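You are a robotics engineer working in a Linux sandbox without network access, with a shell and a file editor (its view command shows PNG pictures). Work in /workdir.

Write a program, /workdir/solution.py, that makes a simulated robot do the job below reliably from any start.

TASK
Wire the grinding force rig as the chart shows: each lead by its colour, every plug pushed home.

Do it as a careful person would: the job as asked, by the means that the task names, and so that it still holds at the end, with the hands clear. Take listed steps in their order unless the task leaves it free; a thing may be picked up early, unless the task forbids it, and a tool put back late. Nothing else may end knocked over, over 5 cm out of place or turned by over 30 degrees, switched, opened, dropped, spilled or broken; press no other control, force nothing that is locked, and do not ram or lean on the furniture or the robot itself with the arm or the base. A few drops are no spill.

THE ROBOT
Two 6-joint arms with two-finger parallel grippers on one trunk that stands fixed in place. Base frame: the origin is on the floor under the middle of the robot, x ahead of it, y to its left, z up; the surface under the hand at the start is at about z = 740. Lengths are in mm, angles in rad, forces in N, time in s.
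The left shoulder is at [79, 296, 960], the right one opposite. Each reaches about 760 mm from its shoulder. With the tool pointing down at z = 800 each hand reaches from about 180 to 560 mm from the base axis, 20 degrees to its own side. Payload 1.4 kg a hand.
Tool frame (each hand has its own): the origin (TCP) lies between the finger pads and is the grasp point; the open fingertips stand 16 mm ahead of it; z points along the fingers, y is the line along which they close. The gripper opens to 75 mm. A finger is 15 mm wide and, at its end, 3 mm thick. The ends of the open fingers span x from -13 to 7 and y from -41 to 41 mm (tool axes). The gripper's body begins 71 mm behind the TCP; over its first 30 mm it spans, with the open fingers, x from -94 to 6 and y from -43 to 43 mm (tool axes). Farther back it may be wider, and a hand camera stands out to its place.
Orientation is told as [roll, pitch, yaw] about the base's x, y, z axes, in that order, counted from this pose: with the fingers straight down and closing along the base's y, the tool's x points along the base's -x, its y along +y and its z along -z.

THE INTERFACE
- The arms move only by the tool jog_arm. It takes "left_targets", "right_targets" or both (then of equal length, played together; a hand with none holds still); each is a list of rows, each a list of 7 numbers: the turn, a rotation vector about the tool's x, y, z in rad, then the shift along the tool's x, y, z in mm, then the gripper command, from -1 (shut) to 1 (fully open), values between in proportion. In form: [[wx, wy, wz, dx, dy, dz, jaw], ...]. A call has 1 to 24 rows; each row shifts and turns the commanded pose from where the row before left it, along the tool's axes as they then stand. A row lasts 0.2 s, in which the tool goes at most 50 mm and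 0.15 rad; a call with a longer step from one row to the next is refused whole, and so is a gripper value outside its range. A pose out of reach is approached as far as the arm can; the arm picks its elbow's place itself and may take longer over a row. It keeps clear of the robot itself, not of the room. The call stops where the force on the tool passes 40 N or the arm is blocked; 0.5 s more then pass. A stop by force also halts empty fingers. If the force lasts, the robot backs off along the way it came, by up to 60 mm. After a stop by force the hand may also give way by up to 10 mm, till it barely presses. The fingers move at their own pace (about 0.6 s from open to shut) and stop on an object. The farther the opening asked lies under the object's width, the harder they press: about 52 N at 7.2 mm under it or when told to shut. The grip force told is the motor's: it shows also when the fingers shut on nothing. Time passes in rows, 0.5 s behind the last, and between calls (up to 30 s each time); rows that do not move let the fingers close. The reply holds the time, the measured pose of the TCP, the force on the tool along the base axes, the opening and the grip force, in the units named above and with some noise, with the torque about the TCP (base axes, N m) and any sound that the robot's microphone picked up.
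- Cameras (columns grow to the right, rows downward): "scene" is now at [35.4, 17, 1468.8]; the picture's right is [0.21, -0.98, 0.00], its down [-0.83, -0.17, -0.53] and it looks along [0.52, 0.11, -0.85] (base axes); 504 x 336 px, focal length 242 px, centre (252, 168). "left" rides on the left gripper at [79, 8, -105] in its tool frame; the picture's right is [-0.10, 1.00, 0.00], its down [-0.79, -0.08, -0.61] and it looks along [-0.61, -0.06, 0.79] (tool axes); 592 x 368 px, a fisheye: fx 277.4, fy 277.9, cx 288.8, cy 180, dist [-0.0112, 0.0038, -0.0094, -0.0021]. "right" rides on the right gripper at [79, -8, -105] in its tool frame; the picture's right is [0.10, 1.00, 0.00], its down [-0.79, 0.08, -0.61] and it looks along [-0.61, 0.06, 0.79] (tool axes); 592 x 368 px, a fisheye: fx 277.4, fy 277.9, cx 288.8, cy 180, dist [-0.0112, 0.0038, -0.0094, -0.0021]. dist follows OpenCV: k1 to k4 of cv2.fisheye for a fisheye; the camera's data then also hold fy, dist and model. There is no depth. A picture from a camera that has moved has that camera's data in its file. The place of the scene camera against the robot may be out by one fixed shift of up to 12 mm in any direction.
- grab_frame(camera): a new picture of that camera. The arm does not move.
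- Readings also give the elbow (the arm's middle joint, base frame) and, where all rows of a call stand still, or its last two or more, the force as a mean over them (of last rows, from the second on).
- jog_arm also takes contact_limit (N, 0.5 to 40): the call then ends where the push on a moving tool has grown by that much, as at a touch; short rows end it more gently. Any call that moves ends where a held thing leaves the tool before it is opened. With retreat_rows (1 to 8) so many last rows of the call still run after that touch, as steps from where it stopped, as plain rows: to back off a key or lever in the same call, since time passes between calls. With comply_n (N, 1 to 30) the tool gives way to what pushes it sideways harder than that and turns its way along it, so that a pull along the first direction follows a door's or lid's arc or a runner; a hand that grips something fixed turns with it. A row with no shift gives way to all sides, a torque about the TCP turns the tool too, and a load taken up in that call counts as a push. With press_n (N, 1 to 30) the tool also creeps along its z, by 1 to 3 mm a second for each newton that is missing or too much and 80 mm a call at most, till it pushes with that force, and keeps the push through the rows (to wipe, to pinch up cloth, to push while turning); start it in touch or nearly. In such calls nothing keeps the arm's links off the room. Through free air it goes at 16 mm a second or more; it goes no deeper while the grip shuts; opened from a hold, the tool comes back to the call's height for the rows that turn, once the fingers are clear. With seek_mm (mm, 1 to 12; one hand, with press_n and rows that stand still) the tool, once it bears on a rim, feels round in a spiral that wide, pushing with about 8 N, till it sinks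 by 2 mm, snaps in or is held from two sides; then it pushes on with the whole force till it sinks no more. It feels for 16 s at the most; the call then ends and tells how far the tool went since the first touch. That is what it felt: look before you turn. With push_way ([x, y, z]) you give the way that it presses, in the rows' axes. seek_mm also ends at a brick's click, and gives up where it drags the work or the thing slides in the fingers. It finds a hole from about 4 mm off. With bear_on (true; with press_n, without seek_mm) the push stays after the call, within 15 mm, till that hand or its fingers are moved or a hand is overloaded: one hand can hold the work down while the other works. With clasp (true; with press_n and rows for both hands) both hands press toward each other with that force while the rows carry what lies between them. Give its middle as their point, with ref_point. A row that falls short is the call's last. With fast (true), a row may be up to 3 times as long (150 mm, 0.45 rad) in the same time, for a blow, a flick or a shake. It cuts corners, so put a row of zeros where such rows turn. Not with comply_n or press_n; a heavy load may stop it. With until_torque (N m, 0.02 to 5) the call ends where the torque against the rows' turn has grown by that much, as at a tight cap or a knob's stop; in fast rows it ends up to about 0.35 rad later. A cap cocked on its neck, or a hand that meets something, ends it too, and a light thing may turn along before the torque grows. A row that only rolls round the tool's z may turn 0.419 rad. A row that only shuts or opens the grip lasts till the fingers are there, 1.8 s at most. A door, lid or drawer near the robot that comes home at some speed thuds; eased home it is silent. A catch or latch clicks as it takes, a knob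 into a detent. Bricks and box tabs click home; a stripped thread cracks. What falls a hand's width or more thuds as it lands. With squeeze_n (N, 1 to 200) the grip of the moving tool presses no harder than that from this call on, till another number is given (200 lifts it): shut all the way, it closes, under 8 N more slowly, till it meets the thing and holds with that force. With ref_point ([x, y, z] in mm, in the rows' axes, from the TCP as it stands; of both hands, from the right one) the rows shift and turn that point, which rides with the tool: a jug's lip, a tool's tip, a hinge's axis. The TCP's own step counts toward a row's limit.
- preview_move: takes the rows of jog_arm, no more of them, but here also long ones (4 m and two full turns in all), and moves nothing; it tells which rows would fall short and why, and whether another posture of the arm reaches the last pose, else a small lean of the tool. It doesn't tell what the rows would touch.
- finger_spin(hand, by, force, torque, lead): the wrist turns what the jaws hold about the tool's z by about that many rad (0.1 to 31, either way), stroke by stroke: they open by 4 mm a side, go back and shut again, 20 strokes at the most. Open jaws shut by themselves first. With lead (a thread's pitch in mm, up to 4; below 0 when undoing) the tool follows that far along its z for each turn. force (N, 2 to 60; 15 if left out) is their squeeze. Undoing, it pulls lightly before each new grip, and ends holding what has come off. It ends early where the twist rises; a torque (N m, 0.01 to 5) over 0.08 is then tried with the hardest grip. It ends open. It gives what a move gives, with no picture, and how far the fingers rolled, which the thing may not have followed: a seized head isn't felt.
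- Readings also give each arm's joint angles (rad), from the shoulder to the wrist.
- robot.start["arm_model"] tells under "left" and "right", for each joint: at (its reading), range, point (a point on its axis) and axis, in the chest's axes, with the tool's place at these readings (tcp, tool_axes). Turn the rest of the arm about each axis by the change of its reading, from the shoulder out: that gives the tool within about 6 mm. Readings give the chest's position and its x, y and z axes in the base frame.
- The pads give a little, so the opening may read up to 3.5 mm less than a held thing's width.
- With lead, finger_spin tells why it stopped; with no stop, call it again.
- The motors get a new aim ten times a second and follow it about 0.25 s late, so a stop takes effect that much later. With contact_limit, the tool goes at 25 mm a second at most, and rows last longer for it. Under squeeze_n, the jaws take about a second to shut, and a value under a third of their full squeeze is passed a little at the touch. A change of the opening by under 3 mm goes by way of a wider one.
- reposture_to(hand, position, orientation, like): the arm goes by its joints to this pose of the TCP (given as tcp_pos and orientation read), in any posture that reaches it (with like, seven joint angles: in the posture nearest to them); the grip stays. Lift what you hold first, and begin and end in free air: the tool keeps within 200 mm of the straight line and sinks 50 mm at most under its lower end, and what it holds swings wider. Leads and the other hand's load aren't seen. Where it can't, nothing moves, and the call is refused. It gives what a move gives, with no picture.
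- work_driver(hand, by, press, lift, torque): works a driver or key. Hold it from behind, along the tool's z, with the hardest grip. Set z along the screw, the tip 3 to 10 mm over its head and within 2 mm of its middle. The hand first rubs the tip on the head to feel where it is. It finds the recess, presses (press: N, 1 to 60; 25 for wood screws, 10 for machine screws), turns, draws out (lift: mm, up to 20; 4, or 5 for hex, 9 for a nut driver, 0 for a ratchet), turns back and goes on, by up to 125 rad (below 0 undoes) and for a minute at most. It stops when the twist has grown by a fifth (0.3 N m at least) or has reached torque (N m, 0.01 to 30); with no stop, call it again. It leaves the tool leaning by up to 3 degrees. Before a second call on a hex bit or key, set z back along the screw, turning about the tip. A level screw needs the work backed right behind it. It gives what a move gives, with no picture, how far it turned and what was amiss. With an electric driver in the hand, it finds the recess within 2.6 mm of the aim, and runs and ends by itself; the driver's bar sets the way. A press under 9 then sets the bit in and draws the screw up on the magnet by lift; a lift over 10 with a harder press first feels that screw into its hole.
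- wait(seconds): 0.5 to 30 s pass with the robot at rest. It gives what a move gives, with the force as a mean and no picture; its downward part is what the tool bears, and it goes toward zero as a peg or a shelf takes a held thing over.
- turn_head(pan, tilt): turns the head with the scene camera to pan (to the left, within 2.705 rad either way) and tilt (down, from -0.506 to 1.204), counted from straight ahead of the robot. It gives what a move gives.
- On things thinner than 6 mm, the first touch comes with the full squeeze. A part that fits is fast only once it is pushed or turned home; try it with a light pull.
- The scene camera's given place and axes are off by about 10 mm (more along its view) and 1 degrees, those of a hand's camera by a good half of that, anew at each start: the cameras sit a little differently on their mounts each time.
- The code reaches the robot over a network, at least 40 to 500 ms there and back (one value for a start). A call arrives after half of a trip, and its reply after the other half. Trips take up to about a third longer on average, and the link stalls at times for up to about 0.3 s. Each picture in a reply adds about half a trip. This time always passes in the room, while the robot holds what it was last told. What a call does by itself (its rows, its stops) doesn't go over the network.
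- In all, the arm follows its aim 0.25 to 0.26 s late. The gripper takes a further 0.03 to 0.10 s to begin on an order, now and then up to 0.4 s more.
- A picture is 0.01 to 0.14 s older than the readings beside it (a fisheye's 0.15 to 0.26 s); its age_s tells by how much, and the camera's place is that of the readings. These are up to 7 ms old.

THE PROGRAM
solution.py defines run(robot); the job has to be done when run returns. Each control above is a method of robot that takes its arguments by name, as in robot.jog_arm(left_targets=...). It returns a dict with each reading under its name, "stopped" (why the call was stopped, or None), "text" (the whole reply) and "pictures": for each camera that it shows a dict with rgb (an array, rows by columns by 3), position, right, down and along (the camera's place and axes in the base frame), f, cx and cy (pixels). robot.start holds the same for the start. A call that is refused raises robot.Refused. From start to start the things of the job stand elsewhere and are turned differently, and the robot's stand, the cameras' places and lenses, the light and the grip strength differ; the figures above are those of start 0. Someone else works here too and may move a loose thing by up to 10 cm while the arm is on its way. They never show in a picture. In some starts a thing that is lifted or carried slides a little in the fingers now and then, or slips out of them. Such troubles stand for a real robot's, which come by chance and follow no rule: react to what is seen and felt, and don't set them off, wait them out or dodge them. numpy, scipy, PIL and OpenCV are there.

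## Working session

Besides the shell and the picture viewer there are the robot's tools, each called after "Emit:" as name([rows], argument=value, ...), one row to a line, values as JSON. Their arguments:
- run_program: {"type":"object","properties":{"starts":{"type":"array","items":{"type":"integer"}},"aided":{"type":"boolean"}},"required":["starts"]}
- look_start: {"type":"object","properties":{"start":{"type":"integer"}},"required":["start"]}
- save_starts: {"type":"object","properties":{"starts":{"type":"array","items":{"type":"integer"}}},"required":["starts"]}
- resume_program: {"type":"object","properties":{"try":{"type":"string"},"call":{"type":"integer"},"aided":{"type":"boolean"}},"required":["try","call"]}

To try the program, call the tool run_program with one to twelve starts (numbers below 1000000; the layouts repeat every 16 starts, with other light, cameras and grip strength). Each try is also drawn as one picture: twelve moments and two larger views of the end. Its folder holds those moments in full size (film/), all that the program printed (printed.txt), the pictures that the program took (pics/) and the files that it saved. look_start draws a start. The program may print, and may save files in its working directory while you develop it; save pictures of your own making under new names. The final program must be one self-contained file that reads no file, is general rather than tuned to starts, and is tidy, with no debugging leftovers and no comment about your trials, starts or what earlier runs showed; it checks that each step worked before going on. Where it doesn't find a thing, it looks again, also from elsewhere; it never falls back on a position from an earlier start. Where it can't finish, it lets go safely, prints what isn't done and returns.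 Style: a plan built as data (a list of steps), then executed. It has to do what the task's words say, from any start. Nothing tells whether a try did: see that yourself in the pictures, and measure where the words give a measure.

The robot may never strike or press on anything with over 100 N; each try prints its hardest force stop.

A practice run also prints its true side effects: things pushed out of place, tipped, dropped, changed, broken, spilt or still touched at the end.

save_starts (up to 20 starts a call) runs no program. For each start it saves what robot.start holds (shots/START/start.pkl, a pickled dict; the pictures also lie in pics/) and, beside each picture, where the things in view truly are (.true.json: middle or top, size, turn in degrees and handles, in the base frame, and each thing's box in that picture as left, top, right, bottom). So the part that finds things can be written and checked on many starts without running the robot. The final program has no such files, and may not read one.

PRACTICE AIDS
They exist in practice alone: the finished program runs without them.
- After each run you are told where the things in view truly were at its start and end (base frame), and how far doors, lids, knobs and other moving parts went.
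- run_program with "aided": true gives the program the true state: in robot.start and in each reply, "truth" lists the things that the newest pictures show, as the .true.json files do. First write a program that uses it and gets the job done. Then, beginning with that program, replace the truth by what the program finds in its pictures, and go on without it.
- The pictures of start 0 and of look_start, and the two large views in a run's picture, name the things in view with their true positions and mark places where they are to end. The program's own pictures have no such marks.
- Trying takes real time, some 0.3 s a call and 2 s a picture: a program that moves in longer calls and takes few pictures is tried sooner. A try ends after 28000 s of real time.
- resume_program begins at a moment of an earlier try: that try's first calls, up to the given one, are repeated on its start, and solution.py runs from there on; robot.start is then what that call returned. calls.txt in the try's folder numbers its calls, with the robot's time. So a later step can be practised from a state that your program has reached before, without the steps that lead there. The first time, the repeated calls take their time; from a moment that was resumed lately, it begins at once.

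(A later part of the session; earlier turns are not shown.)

View /workdir/v/a.png

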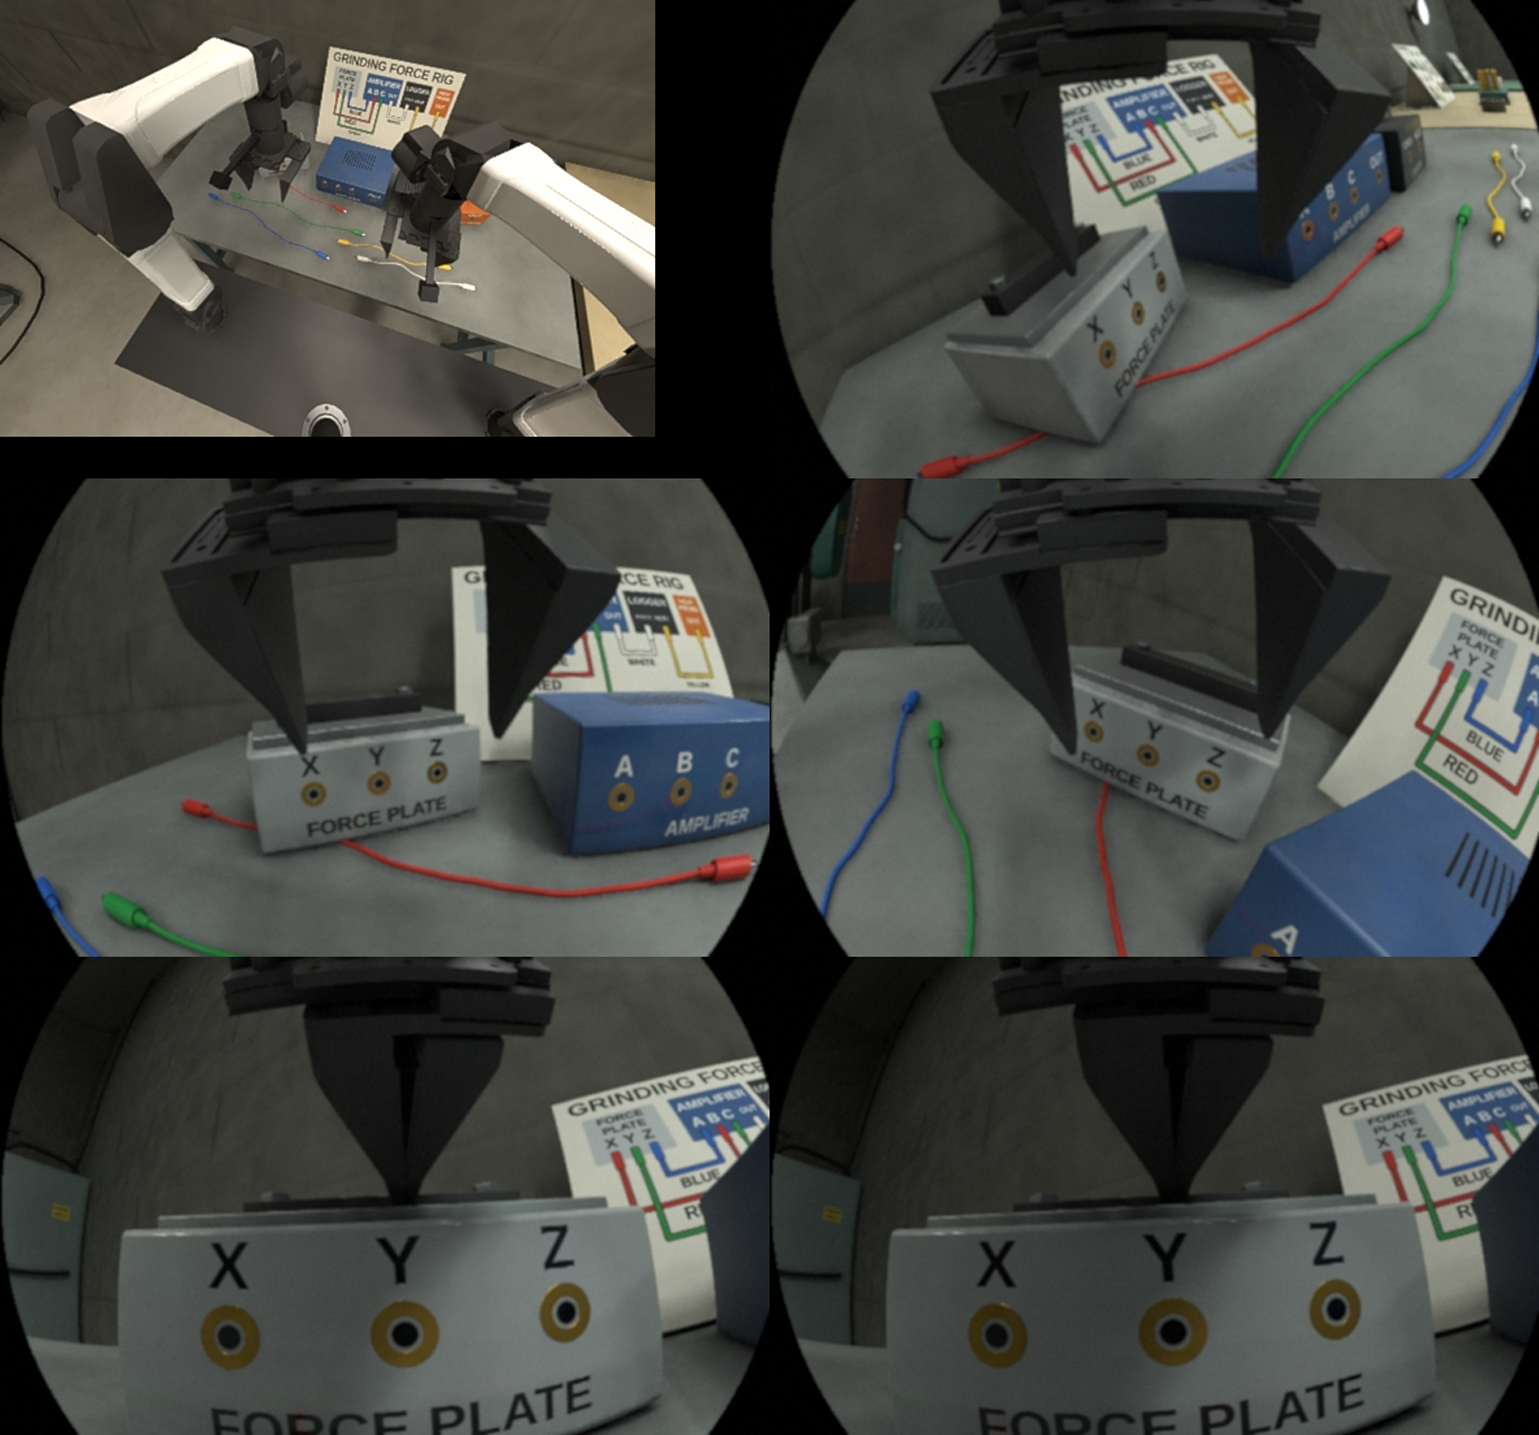

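```bash
cd /workdir; for d in runs/0{6[5-9],7*,80}_start4; do echo "=== $d"; sed -n '/^def _exp/,$p' $d/solution.py | grep -n "spot=\|def at\|lead_for\|for pitch\|for f in" | cut -c1-170; grep -v "   lag" $d/trace.txt | grep "push\|!\|Trouble\|DONE" | cut -c1-190 | awk 'NR<=12' ; done | head -230
```

```text
=== runs/065_start4
27:    spot=on_front(pose,42*end)+55*heading(pose[2])+47*UP
37:    def at(h,force):
39:        return q+arm.lead_for(q,force*UP,tip)
41:    for f in (5,8,11,14):
47:        stop=right.trace([q+right.lead_for(q,force*way,np.zeros(3))]*2)
56:    if not stop: right.trace([q+right.lead_for(q,k*way,np.zeros(3)) for k in np.linspace(force,0,4)])
DONE True pose [-0.28 -1.03  0.02] corner 0.729987599632388 -2.69649529788179 pic 38
=== runs/066_start4
27:    spot=on_front(pose,0.0)+45*back+52*UP
29:    for pitch,dyaw in product((1.2,1.1,1.0),(0,-0.15,-0.3)):
33:    print('limits',arm.chain.limits.T, 'lead',arm.lead_for(q,26*unit(back+0.3*UP),tip))
38:    def at(force):
40:        return q+arm.lead_for(q,force*unit(back+0.3*UP),tip)
45:        stop=right.trace([q+right.lead_for(q,force*way,np.zeros(3))]*2)
57:    right.trace([q+right.lead_for(q,k*way,np.zeros(3)) for k in np.linspace(force,0,4)])
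  pull 2 push 0 6.1 [ 3.3  4.7 -1. ] 11.5 None | [0.05 0.03 0.04] [-1.6  0.3  1.7] 22 [([607.0, 388.0, 790.0], -56.0, 1), [372.0, 189.0, 758.0]]
  pull 2 push 0 6.6 [ 2.7  4.5 -0.8] 11.5 None | [ 0.11 -0.06  0.03] [-2.4 -1.   0.9] 23 [([607.0, 388.0, 790.0], -56.0, 1), [372.0, 189.0, 764.0]]
  pull 5 push 0 9.3 [ 5.   5.8 -2.2] 11.5 None | [ 0.14 -0.03  0.07] [-1.7 -0.6  1.2] 24 [([607.0, 388.0, 790.0], -56.0, 1), [372.0, 188.0, 763.0]]
  pull 8 push 0 12.3 [ 6.4  8.9 -1.3] 11.5 None | [ 0.2  -0.11  0.07] [-1.1 -0.5  1. ] 25 [([607.0, 388.0, 790.0], -56.0, 1), [371.0, 186.0, 764.0]]
  pull 8 push 5 12.9 [6.1 7.8 0.1] 11.5 None | [17.81  1.59 23.43] [-0.6 -0.3 -0.8] 26 [([607.0, 388.0, 790.0], -56.0, 1), [372.0, 186.0, 765.0]]
DONE True pose [0.   1.3  0.01] corner -1.0900073209988044 0.2004463109767184 pic 30
=== runs/067_start4
27:    spot=on_front(pose,0.0)+45*back+40*UP
29:    for pitch,dyaw in product((1.2,1.1,1.0),(0,-0.15,-0.3)):
33:    print('limits',arm.chain.limits.T, 'lead',arm.lead_for(q,26*unit(back+0.3*UP),tip))
39:    spot=spot+(short+gap+1)*UP
42:    def at(force):
44:        return q+arm.lead_for(q,force*back+max(force-8,0)*0.3*UP,tip)
49:        stop=right.trace([q+right.lead_for(q,force*way,np.zeros(3))]*2)
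61:    right.trace([q+right.lead_for(q,k*way,np.zeros(3)) for k in np.linspace(force,0,4)])
  pull 2 push 0 7.5 [ 2.8  5.  -1.4] 12.2 None | [-0. -0. -0.] [-4.3 -0.9  1.9] 22 [([607.0, 388.0, 790.0], -56.0, 1), [372.0, 190.0, 755.0]]
  pull 2 push 0 8.4 [ 4.2  4.6 -0.9] 12.2 None | [ 0.05 -0.08 -0.01] [-3.6 -1.1  1.6] 23 [([607.0, 388.0, 790.0], -56.0, 1), [372.0, 189.0, 759.0]]
  pull 5 push 0 10.5 [ 4.7  4.6 -0.6] 11.9 None | [ 0.05 -0.04 -0.01] [-3.3 -1.6  2.2] 24 [([607.0, 388.0, 790.0], -56.0, 1), [372.0, 188.0, 761.0]]
  pull 8 push 0 14.5 [ 7.8  9.1 -2.2] 11.9 None | [ 0.12 -0.14 -0.04] [-4.6 -1.6  2.4] 25 [([607.0, 388.0, 790.0], -56.0, 1), [371.0, 185.0, 759.0]]
  pull 8 push 0 15.1 [ 6.9  8.7 -1.8] 11.9 None | [ 0.18 -0.1  -0.05] [-3.5 -1.6  2.1] 26 [([607.0, 388.0, 790.0], -56.0, 1), [371.0, 185.0, 761.0]]
  pull 8 push 5 15.6 [ 7.2  7.8 -1.8] 11.9 None | [ 1.52 -0.69  1.28] [-6.9 -3.6  0.3] 27 [([607.0, 389.0, 790.0], -56.0, 1), [369.0, 185.0, 760.0]]
  pull 8 push 10 19.0 [ 4.5  4.8 -1.4] 11.9 None | [ 3.26 -1.65  3.23] [-11.   -5.4  -0.8] 28 [([607.0, 389.0, 790.0], -56.0, 1), [366.0, 182.0, 758.0]]
  pull 8 push 10 20.2 [ 7.2  7.6 -1.7] 11.9 None | [ 3.26 -1.65  3.23] [-10.5  -5.6  -0.1] 29 [([607.0, 389.0, 790.0], -56.0, 1), [366.0, 183.0, 759.0]]
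  pull 8 push 15 21.9 [ 6.1  7.9 -2.8] 11.9 None | [ 4.6  -1.96  5.37] [-14.6  -7.6  -1.9] 30 [([607.0, 389.0, 791.0], -56.0, 1), [363.0, 182.0, 759.0]]
  pull 8 push 17 23.1 [ 7.8  8.2 -1.1] 11.9 None | [ 5.2  -1.9   6.43] [-15.8  -9.   -1.2] 31 [([607.0, 389.0, 791.0], -56.0, 1), [363.0, 181.0, 759.0]]
  pull 8 push 19 24.7 [ 6.1  9.1 -1.4] 11.9 None | [ 6.17 -2.08  7.53] [-18.  -10.6  -2.2] 32 [([607.0, 389.0, 791.0], -56.0, 1), [360.0, 180.0, 759.0]]
  pull 8 push 21 28.8 [ 5.6  8.6 -1.7] 11.5 None | [ 7.16 -2.16  9.52] [-20.  -11.2  -1.7] 33 [([607.0, 389.0, 791.0], -56.0, 1), [358.0, 178.0, 759.0]]
=== runs/068_start4
27:    spot=on_front(pose,0.0)+45*back+40*UP
29:    for pitch,dyaw in product((1.2,1.1,1.0),(0,-0.15,-0.3)):
33:    print('limits',arm.chain.limits.T, 'lead',arm.lead_for(q,26*unit(back+0.3*UP),tip))
38:    def at(force):
40:        return q+arm.lead_for(q,force*back,tip)
45:        stop=right.trace([q+right.lead_for(q,force*way,np.zeros(3))]*2)
57:    right.trace([q+right.lead_for(q,k*way,np.zeros(3)) for k in np.linspace(force,0,4)])
  pull 2 push 0 5.5 [ 3.4  4.4 -0.6] 12.2 None | [0.05 0.31 0.07] [-7.2 -4.5  5. ] 22 [([607.0, 389.0, 790.0], -56.0, 1), [370.0, 190.0, 757.0]]
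  pull 2 push 0 6.2 [ 3.2  3.8 -1.3] 12.2 None | [ 0.02  0.4  -0.  ] [-7.7 -3.5  4.4] 23 [([607.0, 389.0, 790.0], -56.0, 1), [370.0, 190.0, 762.0]]
  pull 5 push 0 8.7 [ 5.3  5.8 -1. ] 12.2 None | [0.16 0.61 0.07] [-8.  -3.5  4.3] 24 [([607.0, 389.0, 790.0], -56.0, 1), [370.0, 188.0, 761.0]]
  pull 8 push 0 12.6 [ 6.1  7.  -1.3] 12.2 None | [0.11 0.69 0.07] [-8.  -2.7  3.8] 25 [([607.0, 389.0, 790.0], -56.0, 1), [368.0, 186.0, 760.0]]
  pull 8 push 0 13.2 [ 6.6  8.9 -2.1] 12.2 None | [0.22 0.87 0.15] [-8.5 -3.8  4.9] 26 [([607.0, 389.0, 790.0], -56.0, 1), [368.0, 185.0, 761.0]]
  pull 8 push 5 13.5 [ 7.1  8.1 -0.8] 12.2 None | [0.17 0.88 1.19] [-5.3 -3.1  1.4] 27 [([607.0, 389.0, 790.0], -56.0, 1), [368.0, 185.0, 761.0]]
  pull 8 push 10 14.1 [ 6.8  8.8 -1.2] 12.2 None | [1.46 0.2  2.18] [-7.4 -4.3 -0.4] 28 [([607.0, 389.0, 790.0], -56.0, 1), [368.0, 185.0, 761.0]]
  pull 8 push 15 16.6 [ 6.9  7.6 -1.1] 12.2 None | [ 2.52 -0.48  3.11] [-11.8  -7.   -1.9] 29 [([607.0, 389.0, 791.0], -56.0, 1), [365.0, 183.0, 759.0]]
  pull 8 push 17 19.0 [ 5.7  9.3 -1.6] 11.9 None | [ 3.25 -0.55  3.7 ] [-14.3  -8.6   0. ] 30 [([607.0, 389.0, 791.0], -56.0, 1), [363.0, 182.0, 760.0]]
  pull 8 push 19 20.2 [ 7.7  9.5 -2.4] 11.9 None | [ 3.67 -1.02  4.05] [-14.2  -9.7  -0.1] 31 [([607.0, 389.0, 791.0], -56.0, 1), [362.0, 182.0, 761.0]]
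  pull 8 push 21 21.3 [ 7.   9.5 -2. ] 11.9 None | [ 4.1  -1.18  4.48] [-17.3 -10.7  -0.4] 32 [([607.0, 389.0, 791.0], -56.0, 1), [362.0, 181.0, 762.0]]
  pull 8 push 23 22.9 [ 6.7  8.9 -1.9] 11.9 None | [ 4.37 -1.31  4.7 ] [-17.4 -11.8  -1.4] 33 [([607.0, 389.0, 791.0], -56.0, 1), [360.0, 180.0, 761.0]]
=== runs/069_start4
27:    spot=on_front(pose,0.0)+45*back+40*UP
29:    for pitch,dyaw in product((1.2,1.1,1.0),(0,-0.15,-0.3)):
33:    print('limits',arm.chain.limits.T, 'lead',arm.lead_for(q,26*unit(back+0.3*UP),tip))
38:    def at(force):
40:        return q+arm.lead_for(q,force*back,tip)
45:        stop=right.trace([q+right.lead_for(q,force*way,np.zeros(3))]*2)
60:    right.trace([q+right.lead_for(q,k*way,np.zeros(3)) for k in np.linspace(force,0,4)])
  pull 2 push 0 7.8 [ 1.9  2.8 -0.7] 11.9 None | [0.28 0.19 0.27] [-7.  -1.8  3.5] 22 [([607.0, 389.0, 790.0], -56.0, 1), [372.0, 190.0, 758.0]]
  pull 2 push 0 8.5 [ 2.9  3.7 -1.3] 11.9 None | [0.57 0.32 0.27] [-7.6 -3.6  4.7] 23 [([607.0, 389.0, 790.0], -56.0, 1), [372.0, 189.0, 762.0]]
  pull 5 push 0 12.7 [ 2.6  4.3 -1.1] 11.9 None | [0.55 0.46 0.36] [-7.9 -3.7  5.4] 24 [([607.0, 389.0, 790.0], -56.0, 1), [371.0, 186.0, 760.0]]
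  pull 5 push 0 12.9 [ 5.1  7.  -1.7] 11.9 None | [0.54 0.8  0.34] [-7.3 -2.2  4.2] 25 [([607.0, 389.0, 790.0], -56.0, 1), [371.0, 186.0, 763.0]]
  pull 8 push 0 16.0 [ 7.4  8.3 -1.5] 11.9 None | [0.49 0.86 0.35] [-6.1 -4.   4.2] 26 [([607.0, 389.0, 790.0], -56.0, 1), [370.0, 185.0, 761.0]]
  pull 8 push 0 16.7 [ 7.4  8.4 -2.9] 11.9 None | [0.47 1.   0.44] [-7.7 -3.   4.4] 27 [([607.0, 389.0, 790.0], -56.0, 1), [370.0, 184.0, 762.0]]
  pull 8 push 5 16.9 [ 7.5  9.7 -1.5] 11.9 None | [1.03 1.14 1.89] [-6.3 -2.9  0. ] 28 [([607.0, 389.0, 790.0], -56.0, 1), [370.0, 184.0, 762.0]]
  pull 8 push 10 17.7 [ 7.   8.4 -0.8] 11.9 None | [1.83 0.44 2.44] [-7.7 -4.7 -0.4] 29 [([607.0, 389.0, 790.0], -56.0, 1), [369.0, 183.0, 762.0]]
  pull 8 push 15 21.2 [ 6.   8.3 -2.4] 11.9 None | [ 3.2  -0.51  3.54] [-12.4  -7.8  -1.7] 30 [([607.0, 389.0, 791.0], -56.0, 1), [366.0, 181.0, 760.0]]
  pull 8 push 15 21.9 [ 7.2  9.4 -1.2] 11.9 None | [ 3.29 -0.45  3.48] [-13.1  -7.2  -0.1] 31 [([607.0, 389.0, 791.0], -56.0, 1), [365.0, 182.0, 762.0]]
  pull 8 push 17 23.1 [ 6.9  8.7 -1.3] 11.9 None | [ 3.77 -0.4   3.9 ] [-16.4  -9.5   1. ] 32 [([607.0, 389.0, 791.0], -56.0, 1), [363.0, 181.0, 762.0]]
  pull 8 push 19 23.5 [ 6.5  8.3 -1.9] 11.9 None | [ 4.16 -0.5   4.44] [-16.8 -10.    0.9] 33 [([607.0, 389.0, 791.0], -56.0, 1), [363.0, 181.0, 762.0]]
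=== runs/070_start4
27:    spot=on_front(pose,0.0)+45*back+40*UP
29:    for pitch,dyaw in product((1.2,1.1,1.0),(0,-0.15,-0.3)):
33:    print('limits',arm.chain.limits.T, 'lead',arm.lead_for(q,26*unit(back+0.3*UP),tip))
38:    def at(force):
40:        return q+arm.lead_for(q,force*back,tip)
42:    for f in (5,10,15,19,22,24,26,27.5,29,30.5,32,33.5,35):
50:        stop=right.trace([q+right.lead_for(q,force*way,np.zeros(3))]*2)
59:    right.trace([q+right.lead_for(q,k*way,np.zeros(3)) for k in np.linspace(force,0,4)])
  push 5 None [ 0.7  -0.17  1.23] [-5.4 -2.6 -0.9] 5.9 22 [([607.0, 388.0, 790.0], -56.0, 1), [395.0, 180.0, 761.0]]
  push 10 None [ 1.64 -0.66  2.14] [-7.  -5.6 -0.3] 8.9 23 [([607.0, 389.0, 790.0], -56.0, 1), [395.0, 180.0, 761.0]]
  push 15 None [ 3.24 -1.45  3.5 ] [-12.6  -7.2   0.2] 14.5 24 [([607.0, 389.0, 791.0], -56.0, 1), [395.0, 180.0, 762.0]]
  push 19 None [ 4.33 -2.23  4.01] [-16.7  -9.1  -0.4] 19.0 25 [([607.0, 389.0, 791.0], -56.0, 1), [395.0, 180.0, 762.0]]
  push 22 None [ 4.81 -2.5   4.32] [-18.4 -10.8   1.3] 21.3 26 [([607.0, 389.0, 791.0], -56.0, 1), [395.0, 180.0, 762.0]]
  push 24 None [ 5.06 -2.37  5.01] [-19.5 -11.8   0. ] 22.8 27 [([607.0, 389.0, 791.0], -56.0, 1), [395.0, 180.0, 762.0]]
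  push 26 None [ 5.55 -2.67  5.49] [-19.9 -12.4  -1.6] 23.4 28 [([607.0, 389.0, 791.0], -56.0, 1), [395.0, 180.0, 762.0]]
  push 27.5 None [ 6.06 -2.92  5.64] [-21.7 -14.5   0.4] 26.1 29 [([607.0, 389.0, 791.0], -56.0, 1), [395.0, 180.0, 762.0]]
  push 29 None [ 6.28 -3.09  5.97] [-22.6 -14.2  -0.8] 26.7 30 [([607.0, 389.0, 791.0], -56.0, 2), [395.0, 180.0, 762.0]]
  push 30.5 None [ 6.89 -3.08  6.61] [-24.5 -14.7  -0.3] 28.6 31 [([608.0, 389.0, 791.0], -56.0, 2), [395.0, 180.0, 762.0]]
  push 32 None [ 7.33 -3.16  7.03] [-22.6 -14.3  -1.2] 26.7 32 [([608.0, 389.0, 791.0], -56.0, 2), [395.0, 180.0, 762.0]]
      ! 90 stopped in row 2 (left hand): the arm was blocked (hand on something outside); the commanded pose is now the measured one
=== runs/071_start4
35:    spot=on_front(pose,0.0)+45*back+40*UP
37:    for pitch,dyaw in product((1.2,1.1,1.0),(0,-0.15,-0.3)):
41:    print('limits',arm.chain.limits.T, 'lead',arm.lead_for(q,26*unit(back+0.3*UP),tip))
46:    def at(force):
48:        return q+arm.lead_for(q,force*back,tip)
50:    for f in (5,10,15,19,22,24,26,27.5):
58:        stop=right.trace([q+right.lead_for(q,force*way,np.zeros(3))]*2)
67:    right.trace([q+right.lead_for(q,k*way,np.zeros(3)) for k in np.linspace(force,0,4)])
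      ! 58 left hand out of reach, approached as far as the arm can: row 17 (row 17: the arm would meet the other arm; short by 18.0 mm and 0.035 rad)
      ! 59 left hand out of reach, approached as far as the arm can: row 1 (row 1: the arm would meet the other arm; short by 24.0 mm and 0.0 rad)
      ! 60 left hand out of reach, approached as far as the arm can: row 1 (row 1: the arm would meet the other arm; short by 25.0 mm and 0.0 rad)
      ! 61 left hand out of reach, approached as far as the arm can: row 1 (row 1: the arm would meet the other arm; short by 25.0 mm and 0.0 rad)
      ! 62 left hand out of reach, approached as far as the arm can: row 1 (row 1: the arm would meet the other arm; short by 23.0 mm and 0.0 rad)
      ! 63 left hand out of reach, approached as far as the arm can: row 1 (row 1: the arm would meet the other arm; short by 25.0 mm and 0.0 rad)
      ! 64 left hand out of reach, approached as far as the arm can: row 1 (row 1: the arm would meet the other arm; short by 24.0 mm and 0.0 rad)
      ! 65 left hand out of reach, approached as far as the arm can: row 1 (row 1: the arm would meet the other arm; short by 25.0 mm and 0.0 rad)
      ! 66 left hand out of reach, approached as far as the arm can: row 1 (row 1: the arm would meet the other arm; short by 25.0 mm and 0.0 rad)
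  push 5 None [ -63.69 -211.85   50.78] [ 1.6  1.7 -0.3] -2.3 22 [([607.0, 388.0, 790.0], -56.0, 1), [565.0, 536.0, 746.0], [326.0, 295.0, 772.0]]
  push 10 None [ -56.48 -212.83   61.17] [ 0.3 -0.5 -1.4] 0.0 23 [([607.0, 388.0, 790.0], -56.0, 1), [565.0, 536.0, 746.0], [326.0, 295.0, 772.0]]
  push 15 None [ -42.26 -216.4    83.45] [-1.5 -1.4 -0.1] 2.0 24 [([607.0, 388.0, 790.0], -56.0, 1), [565.0, 536.0, 746.0], [326.0, 296.0, 772.0]]
=== runs/072_start4
=== runs/073_start4
=== runs/074_start4
=== runs/075_start4
35:    spot=on_front(pose,0.0)+45*back+40*UP
37:    for pitch,dyaw in product((1.2,1.1,1.0),(-0.15,-0.3)):
41:    print('limits',arm.chain.limits.T, 'lead',arm.lead_for(q,26*unit(back+0.3*UP),tip))
46:    def at(force):
48:        return q+arm.lead_for(q,force*back,tip)
50:    for f in (5,10,15,19,22,24,26,27.5):
58:        stop=right.trace([q+right.lead_for(q,force*way,np.zeros(3))]*2)
67:    right.trace([q+right.lead_for(q,k*way,np.zeros(3)) for k in np.linspace(force,0,4)])
      ! 58 left hand out of reach, approached as far as the arm can: row 18 (row 18: the arm would meet the other arm; short by 8.0 mm and 0.017 rad)
      ! 59 left hand out of reach, approached as far as the arm can: row 1 (row 1: the arm would meet the other arm; short by 19.0 mm and 0.0 rad)
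      ! 60 left hand out of reach, approached as far as the arm can: row 1 (row 1: the arm would meet the other arm; short by 12.0 mm and 0.0 rad)
      ! 61 left hand out of reach, approached as far as the arm can: row 1 (row 1: the arm would meet the other arm; short by 12.0 mm and 0.0 rad)
      ! 62 left hand out of reach, approached as far as the arm can: row 1 (row 1: the arm would meet the other arm; short by 10.0 mm and 0.0 rad)
      ! 63 left hand out of reach, approached as far as the arm can: row 1 (row 1: the arm would meet the other arm; short by 10.0 mm and 0.0 rad)
      ! 64 left hand out of reach, approached as far as the arm can: row 1 (row 1: the arm would meet the other arm; short by 9.0 mm and 0.0 rad)
      ! 65 left hand out of reach, approached as far as the arm can: row 1 (row 1: the arm would meet the other arm; short by 9.0 mm and 0.0 rad)
      ! 66 left hand out of reach, approached as far as the arm can: row 1 (row 1: the arm would meet the other arm; short by 9.0 mm and 0.0 rad)
=== runs/076_start4
35:    spot=on_front(pose,0.0)+45*back+40*UP
37:    for pitch,dyaw in product((1.1,1.0),(-0.3,)):
41:    print('limits',arm.chain.limits.T, 'lead',arm.lead_for(q,26*unit(back+0.3*UP),tip))
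46:    def at(force):
48:        return q+arm.lead_for(q,force*back,tip)
50:    for f in (5,10,15,19,22,24,26,27.5):
58:        stop=right.trace([q+right.lead_for(q,force*way,np.zeros(3))]*2)
67:    right.trace([q+right.lead_for(q,k*way,np.zeros(3)) for k in np.linspace(force,0,4)])
  push 5 None [0.27 0.77 2.12] [-3.1 -2.9 -1.1] 4.2 22 [([607.0, 388.0, 790.0], -56.0, 1), [565.0, 536.0, 746.0], [327.0, 278.0, 770.0]]
  push 10 None [ 2.44 -0.92  3.83] [-7.3 -3.9  0.4] 8.2 23 [([607.0, 389.0, 790.0], -56.0, 1), [565.0, 536.0, 746.0], [327.0, 278.0, 770.0]]
  push 15 None [ 3.96 -1.85  4.95] [-11.1  -7.4  -1. ] 13.3 24 [([607.0, 389.0, 791.0], -56.0, 1), [565.0, 536.0, 746.0], [327.0, 278.0, 770.0]]
      ! 73 stopped in row 2 (left hand): the arm was blocked (hand on something outside); the commanded pose is now the measured one
  push 19 stopped in row 2 (left hand): the arm was blocked (hand on something outside); the commanded pose is now the measured one [-0.42  1.32  1.27] [ 0.  -1.2 -0.1] 0.7 25 [([607.0, 388.
  pull 2 push 0 9.3 [ 2.7  3.2 -0.7] 11.9 None | [-0.31  0.82  1.29] [ 0.4 -0.7  1. ] 26 [([607.0, 388.0, 790.0], -56.0, 1), [565.0, 536.0, 746.0], [324.0, 263.0, 760.0]]
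  pull 2 push 0 10.9 [ 3.4 -0.5 -2. ] 11.9 None | [-0.31  0.82  1.29] [-0.2  0.6 -0.1] 27 [([607.0, 388.0, 790.0], -56.0, 1), [565.0, 536.0, 746.0], [324.0, 260.0, 764.0]]
  pull 4 push 0 15.2 [ 5.8  3.9 -1.6] 11.9 None | [-0.37  0.99  1.33] [-0.5 -1.6  1.1] 28 [([607.0, 388.0, 790.0], -56.0, 1), [565.0, 536.0, 746.0], [321.0, 259.0, 763.0]]
  pull 4 push 0 16.1 [ 8.   4.7 -2.3] 11.9 None | [-0.42  0.95  1.27] [-0.9 -1.5  1.7] 29 [([607.0, 388.0, 790.0], -56.0, 1), [571.0, 535.0, 746.0], [320.0, 257.0, 763.0]]
  pull 6 push 0 17.8 [ 7.5  4.1 -1.8] 11.9 None | [-0.42  0.95  1.27] [-0.5 -0.6  0.6] 30 [([607.0, 388.0, 790.0], -56.0, 1), [576.0, 534.0, 748.0], [320.0, 256.0, 763.0]]
  pull 8 push 0 21.4 [10.1  3.9 -3.6] 11.9 None | [-0.42  0.95  1.27] [-1.2 -1.3  0.8] 31 [([607.0, 388.0, 790.0], -56.0, 1), [581.0, 532.0, 748.0], [318.0, 254.0, 762.0]]
  pull 8 push 0 22.1 [ 9.8  5.5 -2.3] 11.9 None | [-0.42  0.95  1.27] [ 0.2 -0.9  0.1] 32 [([607.0, 388.0, 790.0], -56.0, 1), [581.0, 532.0, 748.0], [318.0, 253.0, 762.0]]
=== runs/077_start4
28:        stop=arm.trace([q+arm.lead_for(q,force*way,np.zeros(3))]*2)
37:    if not stop: arm.trace([q+arm.lead_for(q,k*way,np.zeros(3)) for k in np.linspace(force,0,4)])
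=== runs/078_start4
28:        stop=arm.trace([q+arm.lead_for(q,force*way,np.zeros(3))]*2)
37:    if not stop: arm.trace([q+arm.lead_for(q,k*way,np.zeros(3)) for k in np.linspace(force,0,4)])
DONE False pose [0.69 1.16 0.01] corner -0.5988892737614296 0.6332974712281358 pic 43
=== runs/079_start4
28:        stop=arm.trace([q+arm.lead_for(q,force*way,np.zeros(3))]*2)
37:    if not stop: arm.trace([q+arm.lead_for(q,k*way,np.zeros(3)) for k in np.linspace(force,0,4)])
DONE False pose [-0.17  0.9  -0.  ] corner -0.8491867743199021 0.4037408440001757 pic 37
=== runs/080_start4
35:    spot=on_front(pose,0.0)+45*back+40*UP
37:    for pitch,dyaw in product((1.2,1.1),(-0.05,)):
41:    print('limits',arm.chain.limits.T, 'lead',arm.lead_for(q,26*unit(back+0.3*UP),tip))
46:    def at(force):
48:        return q+arm.lead_for(q,force*back,tip)
50:    for f in (5,10,15,19,22,24,26,27.5):
58:        stop=right.trace([q+right.lead_for(q,force*way,np.zeros(3))]*2)
67:    right.trace([q+right.lead_for(q,k*way,np.zeros(3)) for k in np.linspace(force,0,4)])
      ! 58 left hand out of reach, approached as far as the arm can: row 18 (row 18: the arm would meet the other arm; short by 25.0 mm and 0.052 rad)
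      ! 59 left hand out of reach, approached as far as the arm can: row 1 (row 1: the arm would meet the other arm; short by 24.0 mm and 0.0 rad)
      ! 60 left hand out of reach, approached as far as the arm can: row 1 (row 1: the arm would meet the other arm; short by 22.0 mm and 0.0 rad)
      ! 61 left hand out of reach, approached as far as the arm can: row 1 (row 1: the arm would meet the other arm; short by 21.0 mm and 0.0 rad)
      ! 62 left hand out of reach, approached as far as the arm can: row 1 (row 1: the arm would meet the other arm; short by 20.0 mm and 0.0 rad)
      ! 63 left hand out of reach, approached as far as the arm can: row 1 (row 1: the arm would meet the other arm; short by 20.0 mm and 0.0 rad)
      ! 64 left hand out of reach, approached as far as the arm can: row 1 (row 1: the arm would meet the other arm; short by 19.0 mm and 0.0 rad)
      ! 65 left hand out of reach, approached as far as the arm can: row 1 (row 1: the arm would meet the other arm; short by 20.0 mm and 0.0 rad)grep: runs/072_start4/trace.txt: No such file or directory
grep: runs/073_start4/trace.txt: No such file or directory
grep: runs/074_start4/trace.txt: No such file or directory
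```

```bash
cd /workdir; sed -n '/^def _exp/,$p' runs/065_start4/solution.py; grep -v "   lag" runs/065_start4/trace.txt | cut -c1-220; grep -v "   lag" runs/070_start4/trace.txt | tail -22 | cut -c1-220; grep -n "blocked" runs/070_start4/calls.txt | head; tail -5 runs/070_start4/calls.txt | cut -c1-300
```

```text
def _exp(robot):
    job=Job(robot); job.survey('left'); rig=job.rig; dev='force plate'; end=-1; colour='red'
    left=job.arms['left']
    first=rig.poses[dev].copy(); corner,along,back=c0=rig.corner(dev,end)
    job.survey('right'); right=job.use('right')
    job.look_down(right,np.array([430.,100,746]))
    bench,plug=job.examine(right,colour,min(job.loose[colour],key=lambda p:p.centre[1]))
    P=sorted(job.pinches(right,bench,colour,plug),key=lambda p:p.cost); print(plug,*P[:4],sep='\n')
    if not P:
        right.chain.limits[ELBOW,0]=0.45
        P=sorted(job.pinches(right,bench,colour,plug),key=lambda p:p.cost); print(plug,*P[:4],sep='\n')
    pinch=P[0]
    pivot=corner+40*along+6*UP; L=apart(pinch.spot,pivot)
    for a in np.arange(0,1.2,0.05):
        way=-np.cos(a)*back+np.sin(a)*along
        spin=wrap(bearing(way)-pinch.yaw); laid=pinch.grasp._replace(yaw=pinch.grasp.yaw+spin,roll=0)
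        if (pivot+(L+90)*way)[0]>270 and job.fits(right,pivot+(L-15)*way,laid) and job.fits(right,pivot+(L+90)*way,laid): break
    print('way',a,way,L,pivot+(L-15)*way,pivot+(L+90)*way,laid)
    right.opening=pinch.grasp.opening
    job.travel(right,grasp_pose(pinch.spot,pinch.grasp,45),rest=0)
    job.close_on(right,pinch.spot,pinch.grasp,5 if pinch.reach else PLUG_WIDTH); print('width',right.width)
    right.go(grasp_pose(pinch.spot,pinch.grasp,30),rest=0,step=12)
    job.travel(right,grasp_pose(pivot+(L-15)*way,laid,30),low=True); right.look()
    print('call',robot.n)
    arm=left; job.parked.discard('left')
    pose=rig.poses[dev]
    spot=on_front(pose,42*end)+55*heading(pose[2])+47*UP
    arm.chain.limits[ELBOW,0]=0.45
    for roll,pitch in product(np.arange(0,0.3,0.025),(0.45,0.65)):
        grasp=Grasp(pose[2]+end*np.pi/2,pitch,-end*roll,36,TABLE+80)
        if arm.solve(*grasp_pose(spot,grasp,10)) is not None: break
    print(grasp,arm.solve(*grasp_pose(spot,grasp,10)))
    arm.opening=grasp.opening
    job.travel(arm,grasp_pose(spot,grasp,45))
    job.close_on(arm,spot,grasp,20); print('width',arm.width); arm.look()
    p0,rot0=arm.pose; tip=rot0.T@(spot-p0)
    def at(h,force):
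        q=arm.aim(spot+h*UP-rot0@tip,rot0,arm.slack,exact=False)
        return q+arm.lead_for(q,force*UP,tip)
    def plate(): return [(t['centre'],t['yaw'],t['tilt']) for t in robot.log[-1][1] or [] if t['name'] in('force plate',)]+[t['centre'] for t in robot.log[-1][1] or [] if t['name']=='red plug']
    for f in (5,8,11,14):
        stop=arm.trace([at(6,f)]*2); arm.look()
        print('  lift',f,arm.where(tip)-spot,arm.force,arm.width,stop,plate())
    r0=right.pose[0]; rot=right.pose[1]; gone=0; force=2
    for _ in range(30):
        q=right.aim(r0+(gone+6)*way,rot,right.slack,exact=False)
        stop=right.trace([q+right.lead_for(q,force*way,np.zeros(3))]*2)
        d=right.pose[0]-r0
        last,gone=gone,max(gone,d@way)
        left.take_reply(right.reply); left.look()
        print('  pull',force,round(d@way,1),d-(d@way)*way,right.force,right.width,stop,'|',left.where(tip)-spot,left.force,left.width,len(robot.log)-1,plate())
        if gone>105 or stop or force>11: break
        if gone<last+2: force+=2
        if force==8 and f<17:
            f=17; print(arm.trace([at(8,f)]*2))
    if not stop: right.trace([q+right.lead_for(q,k*way,np.zeros(3)) for k in np.linspace(force,0,4)])
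    arm.trace([at(6*k,f*k) for k in (0.8,0.6,0.4,0.2,0,0)])
    arm.set_opening(40)
    p,rot=arm.pose
    arm.go((p+40*UP-15*heading(pose[2]),rot),step=15)
    arm.chain.limits[ELBOW,0]=0.74
    job.park('left')
    job.put_down(right,pivot+(L-15)*way,laid,30,low=True)
    arm=job.use('left')
    job.relocate(arm,dev)
    c=rig.corner(dev,-1)[0]-c0[0]
    u=job.look_down(arm,rig.corner(dev,-1)[0]+6*UP).runs_under('red',*rig.corner(dev,-1))
    print('DONE',u,'pose',rig.poses[dev]-first,'corner',c@c0[1],c@c0[2],'pic',len(robot.log)-1)
def run(robot):
    robot=Logged(robot); import sys; robot.out=sys.stdout;  sys.stdout=open('trace.txt','w',buffering=1)
    try: _exp(robot)
    except Exception: traceback.print_exc()
    robot.save(); sys.stdout=robot.out
left 8 14 [0.24 0.35 0.37 0.37] {'force plate': array([559.93, 355.83,   0.58]), 'amplifier': array([526.45, 121.88,  -0.01])}
right 10 24 [0.3  0.74 0.9  1.15] {'force plate': array([559.93, 355.83,   0.58]), 'amplifier': array([523.86, 123.43,  -0.01]), 'heat probe': array([ 553.22, -251.35,   -0.  ]), 'logger': array([512.71, -85.32,   0.05])
Plug(centre=array([480.64, 135.19, 746.  ]), yaw=np.float64(-1.7732730284748213), score=np.float32(0.70059), covered=np.False_)
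Pinch(cost=np.float64(23.5), spot=array([480.64, 135.19, 746.  ]), yaw=np.float64(-1.7732730284748213), reach=0.0, grasp=Grasp(yaw=np.float64(1.3683196251149718), pitch=0.65, roll=-0.15, opening=26, floor=740.0))
Pinch(cost=np.float64(49.25), spot=array([484.89, 195.63, 746.  ]), yaw=np.float64(-1.6034861669138243), reach=61.0, grasp=Grasp(yaw=np.float64(1.5381064866759688), pitch=0.65, roll=-0.3, opening=28, floor=740.0))
Pinch(cost=np.float64(56.75), spot=array([484.89, 183.63, 746.  ]), yaw=np.float64(-1.538106486675969), reach=49.0, grasp=Grasp(yaw=np.float64(1.6034861669138243), pitch=0.65, roll=-0.45, opening=28, floor=740.0))
Pinch(cost=np.float64(62.75), spot=array([485.67, 207.58, 746.  ]), yaw=np.float64(-1.6034861669138243), reach=73.0, grasp=Grasp(yaw=np.float64(1.5381064866759688), pitch=0.65, roll=-0.45, opening=28, floor=740.0))
way 0.30000000000000004 [-0.64 -0.77  0.  ] 264.0816865885644 [376.13 202.01 746.  ] [309.   121.27 746.  ] Grasp(yaw=np.float64(0.877165778381169), pitch=0.65, roll=0, opening=26, floor=740.0)
   down 0 0 1.1 -2 [-4.  -2.7  2.3] [ 1.83 -2.67 -9.61] 0.4
   down 0 0 0.7 -2 [-1.3 -0.9  3.1] [ -1.35  -4.   -12.28] 0.4
width 11.5
call 57
Grasp(yaw=np.float64(-0.9936305484137272), pitch=0.45, roll=np.float64(0.0), opening=36, floor=820.0) [-0.32  1.06  0.75  1.15  1.12 -1.25]
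   down 0 0 0.3 -2 [3.7 0.9 3.2] [ 0.42 -1.27 -1.34] 0.8
width 20.2
  lift 5 [ 0.66 -0.44  2.42] [ 1.7  0.3 -6.7] 20.2 None [([606.0, 388.0, 790.0], -56.0, 1), [565.0, 536.0, 746.0], [375.0, 197.0, 769.0]]
  lift 8 [ 0.99 -0.39  3.22] [ -1.6  -0.8 -10.7] 20.2 None [([607.0, 388.0, 791.0], -56.0, 1), [565.0, 536.0, 746.0], [375.0, 197.0, 769.0]]
  lift 11 [ 1.13 -0.1   3.91] [ -0.5  -1.5 -11.1] 20.2 None [([606.0, 388.0, 790.0], -56.0, 1), [565.0, 536.0, 746.0], [375.0, 197.0, 769.0]]
  lift 14 [ 1.97 -0.48  5.29] [  6.3   2.  -11.7] 20.2 None [([606.0, 388.0, 790.0], -56.0, 1), [565.0, 536.0, 746.0], [375.0, 197.0, 769.0]]
  pull 2 7.8 [-0.58  0.48 -6.54] [1.2 0.4 1.1] 11.5 None | [ 2.02 -0.7   5.43] [  7.9   3.6 -11.2] 20.2 26 [([606.0, 388.0, 790.0], -56.0, 1), [565.0, 536.0, 746.0], [371.0, 191.0, 762.0]]
  pull 2 8.4 [-0.1   0.08 -1.37] [ 3.3  5.5 -1.3] 11.5 None | [ 1.89 -0.55  5.46] [ 6.3  3.1 -9.9] 20.2 27 [([606.0, 388.0, 790.0], -56.0, 1), [565.0, 536.0, 746.0], [372.0, 190.0, 767.0]]
  pull 4 10.2 [ 0.29 -0.24 -1.81] [ 2.5  2.6 -0.9] 11.5 None | [ 1.89 -0.55  5.46] [  6.    2.3 -11. ] 20.2 28 [([606.0, 388.0, 790.0], -56.0, 1), [565.0, 536.0, 746.0], [371.0, 189.0, 767.0]]
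  pull 6 11.9 [ 0.6  -0.5  -2.52] [ 5.2  6.7 -1.1] 11.5 None | [ 1.9  -0.68  5.45] [  7.5   3.4 -10.4] 20.2 29 [([606.0, 388.0, 790.0], -56.0, 1), [565.0, 536.0, 746.0], [372.0, 188.0, 767.0]]
None
  pull 8 14.9 [ 0.98 -0.82 -5.24] [ 6.6  9.6 -1.7] 11.5 None | [ 1.43 -1.07  6.57] [ -2.2   0.5 -18. ] 20.2 30 [([606.0, 388.0, 791.0], -56.0, 1), [565.0, 536.0, 746.0], [370.0, 187.0, 764.0]]
  pull 8 15.2 [ 0.68 -0.57 -3.56] [ 6.9  9.  -0.7] 11.5 None | [ 1.43 -1.07  6.47] [ -2.5  -1.5 -18. ] 20.2 31 [([606.0, 388.0, 791.0], -56.0, 1), [565.0, 535.0, 746.0], [370.0, 187.0, 766.0]]
  pull 10 17.4 [-0.33  0.27 -4.97] [ 7.6 10.6 -2.5] 11.5 None | [ 1.13 -1.48  6.43] [ -2.8  -2.  -17.4] 20.2 32 [([606.0, 387.0, 791.0], -55.0, 1), [565.0, 535.0, 746.0], [367.0, 186.0, 765.0]]
  pull 10 18.4 [-0.21  0.18 -4.39] [ 7.6 10.7 -1.9] 11.5 None | [ 0.84 -1.6   6.39] [ -1.7  -1.  -17.5] 20.2 33 [([606.0, 387.0, 791.0], -55.0, 1), [565.0, 534.0, 746.0], [367.0, 186.0, 766.0]]
  pull 12 22.5 [-2.49  2.07 -4.82] [ 7.3 12.7 -3. ] 11.5 None | [ 0.28 -2.48  6.57] [ -4.2  -2.3 -16.8] 19.8 34 [([606.0, 387.0, 791.0], -55.0, 1), [564.0, 532.0, 746.0], [362.0, 185.0, 765.0]]
   relocate force plate
   moved [-0.28 -1.03  0.02]
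DONE True pose [-0.28 -1.03  0.02] corner 0.729987599632388 -2.69649529788179 pic 38
  push 5 None [ 0.7  -0.17  1.23] [-5.4 -2.6 -0.9] 5.9 22 [([607.0, 388.0, 790.0], -56.0, 1), [395.0, 180.0, 761.0]]
  push 10 None [ 1.64 -0.66  2.14] [-7.  -5.6 -0.3] 8.9 23 [([607.0, 389.0, 790.0], -56.0, 1), [395.0, 180.0, 761.0]]
  push 15 None [ 3.24 -1.45  3.5 ] [-12.6  -7.2   0.2] 14.5 24 [([607.0, 389.0, 791.0], -56.0, 1), [395.0, 180.0, 762.0]]
  push 19 None [ 4.33 -2.23  4.01] [-16.7  -9.1  -0.4] 19.0 25 [([607.0, 389.0, 791.0], -56.0, 1), [395.0, 180.0, 762.0]]
  push 22 None [ 4.81 -2.5   4.32] [-18.4 -10.8   1.3] 21.3 26 [([607.0, 389.0, 791.0], -56.0, 1), [395.0, 180.0, 762.0]]
  push 24 None [ 5.06 -2.37  5.01] [-19.5 -11.8   0. ] 22.8 27 [([607.0, 389.0, 791.0], -56.0, 1), [395.0, 180.0, 762.0]]
  push 26 None [ 5.55 -2.67  5.49] [-19.9 -12.4  -1.6] 23.4 28 [([607.0, 389.0, 791.0], -56.0, 1), [395.0, 180.0, 762.0]]
  push 27.5 None [ 6.06 -2.92  5.64] [-21.7 -14.5   0.4] 26.1 29 [([607.0, 389.0, 791.0], -56.0, 1), [395.0, 180.0, 762.0]]
  push 29 None [ 6.28 -3.09  5.97] [-22.6 -14.2  -0.8] 26.7 30 [([607.0, 389.0, 791.0], -56.0, 2), [395.0, 180.0, 762.0]]
  push 30.5 None [ 6.89 -3.08  6.61] [-24.5 -14.7  -0.3] 28.6 31 [([608.0, 389.0, 791.0], -56.0, 2), [395.0, 180.0, 762.0]]
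  push 32 None [ 7.33 -3.16  7.03] [-22.6 -14.3  -1.2] 26.7 32 [([608.0, 389.0, 791.0], -56.0, 2), [395.0, 180.0, 762.0]]
      ! 90 stopped in row 2 (left hand): the arm was blocked (hand on something outside); the commanded pose is now the measured one
  push 33.5 stopped in row 2 (left hand): the arm was blocked (hand on something outside); the commanded pose is now the measured one [ 1.07 -0.52  1.16] [-4.  -2.5  1.5] 4.7 33 [([607.0, 389.0, 790.0], -56.0, 1), [394.0
  pull 2 push 0 8.4 [ 5.2  6.1 -2.5] 11.9 None | [ 0.89 -0.05  1.16] [-4.1 -1.5  1.4] 34 [([607.0, 389.0, 790.0], -56.0, 1), [391.0, 174.0, 753.0]]
  pull 2 push 0 9.0 [ 3.8  5.5 -1.2] 11.9 None | [0.84 0.25 0.99] [-3.4 -2.3  2.7] 35 [([607.0, 389.0, 790.0], -56.0, 1), [391.0, 174.0, 758.0]]
  pull 4 push 0 11.5 [ 5.8  7.7 -1.2] 11.9 None | [0.8  0.18 1.03] [-2.1 -2.6  1.4] 36 [([607.0, 389.0, 790.0], -56.0, 1), [391.0, 172.0, 758.0]]
  pull 6 push 0 13.3 [ 5.6  7.7 -0.6] 11.9 None | [0.8  0.18 1.03] [-3.7 -1.4  1.4] 37 [([607.0, 389.0, 790.0], -56.0, 1), [391.0, 172.0, 760.0]]
  pull 8 push 0 15.0 [ 7.2  9.6 -1.6] 11.9 None | [0.83 0.23 1.04] [-2.5 -2.1  1.9] 38 [([607.0, 389.0, 790.0], -56.0, 1), [390.0, 171.0, 759.0]]
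  pull 10 push 0 16.5 [ 6.7 12.6 -1.9] 11.9 None | [0.83 0.23 1.11] [-2.6 -1.7  0.7] 39 [([607.0, 389.0, 790.0], -56.0, 1), [389.0, 170.0, 757.0]]
   relocate force plate
   moved [0.54 1.95 0.  ]
DONE True pose [0.54 1.95 0.  ] corner -1.342081689185991 1.3171256890369116 pic 43
115 140.3 s grab_frame
116 142.5 s jog_arm
117 142.6 s grab_frame
118 144.7 s jog_arm
119 144.8 s grab_frame
```

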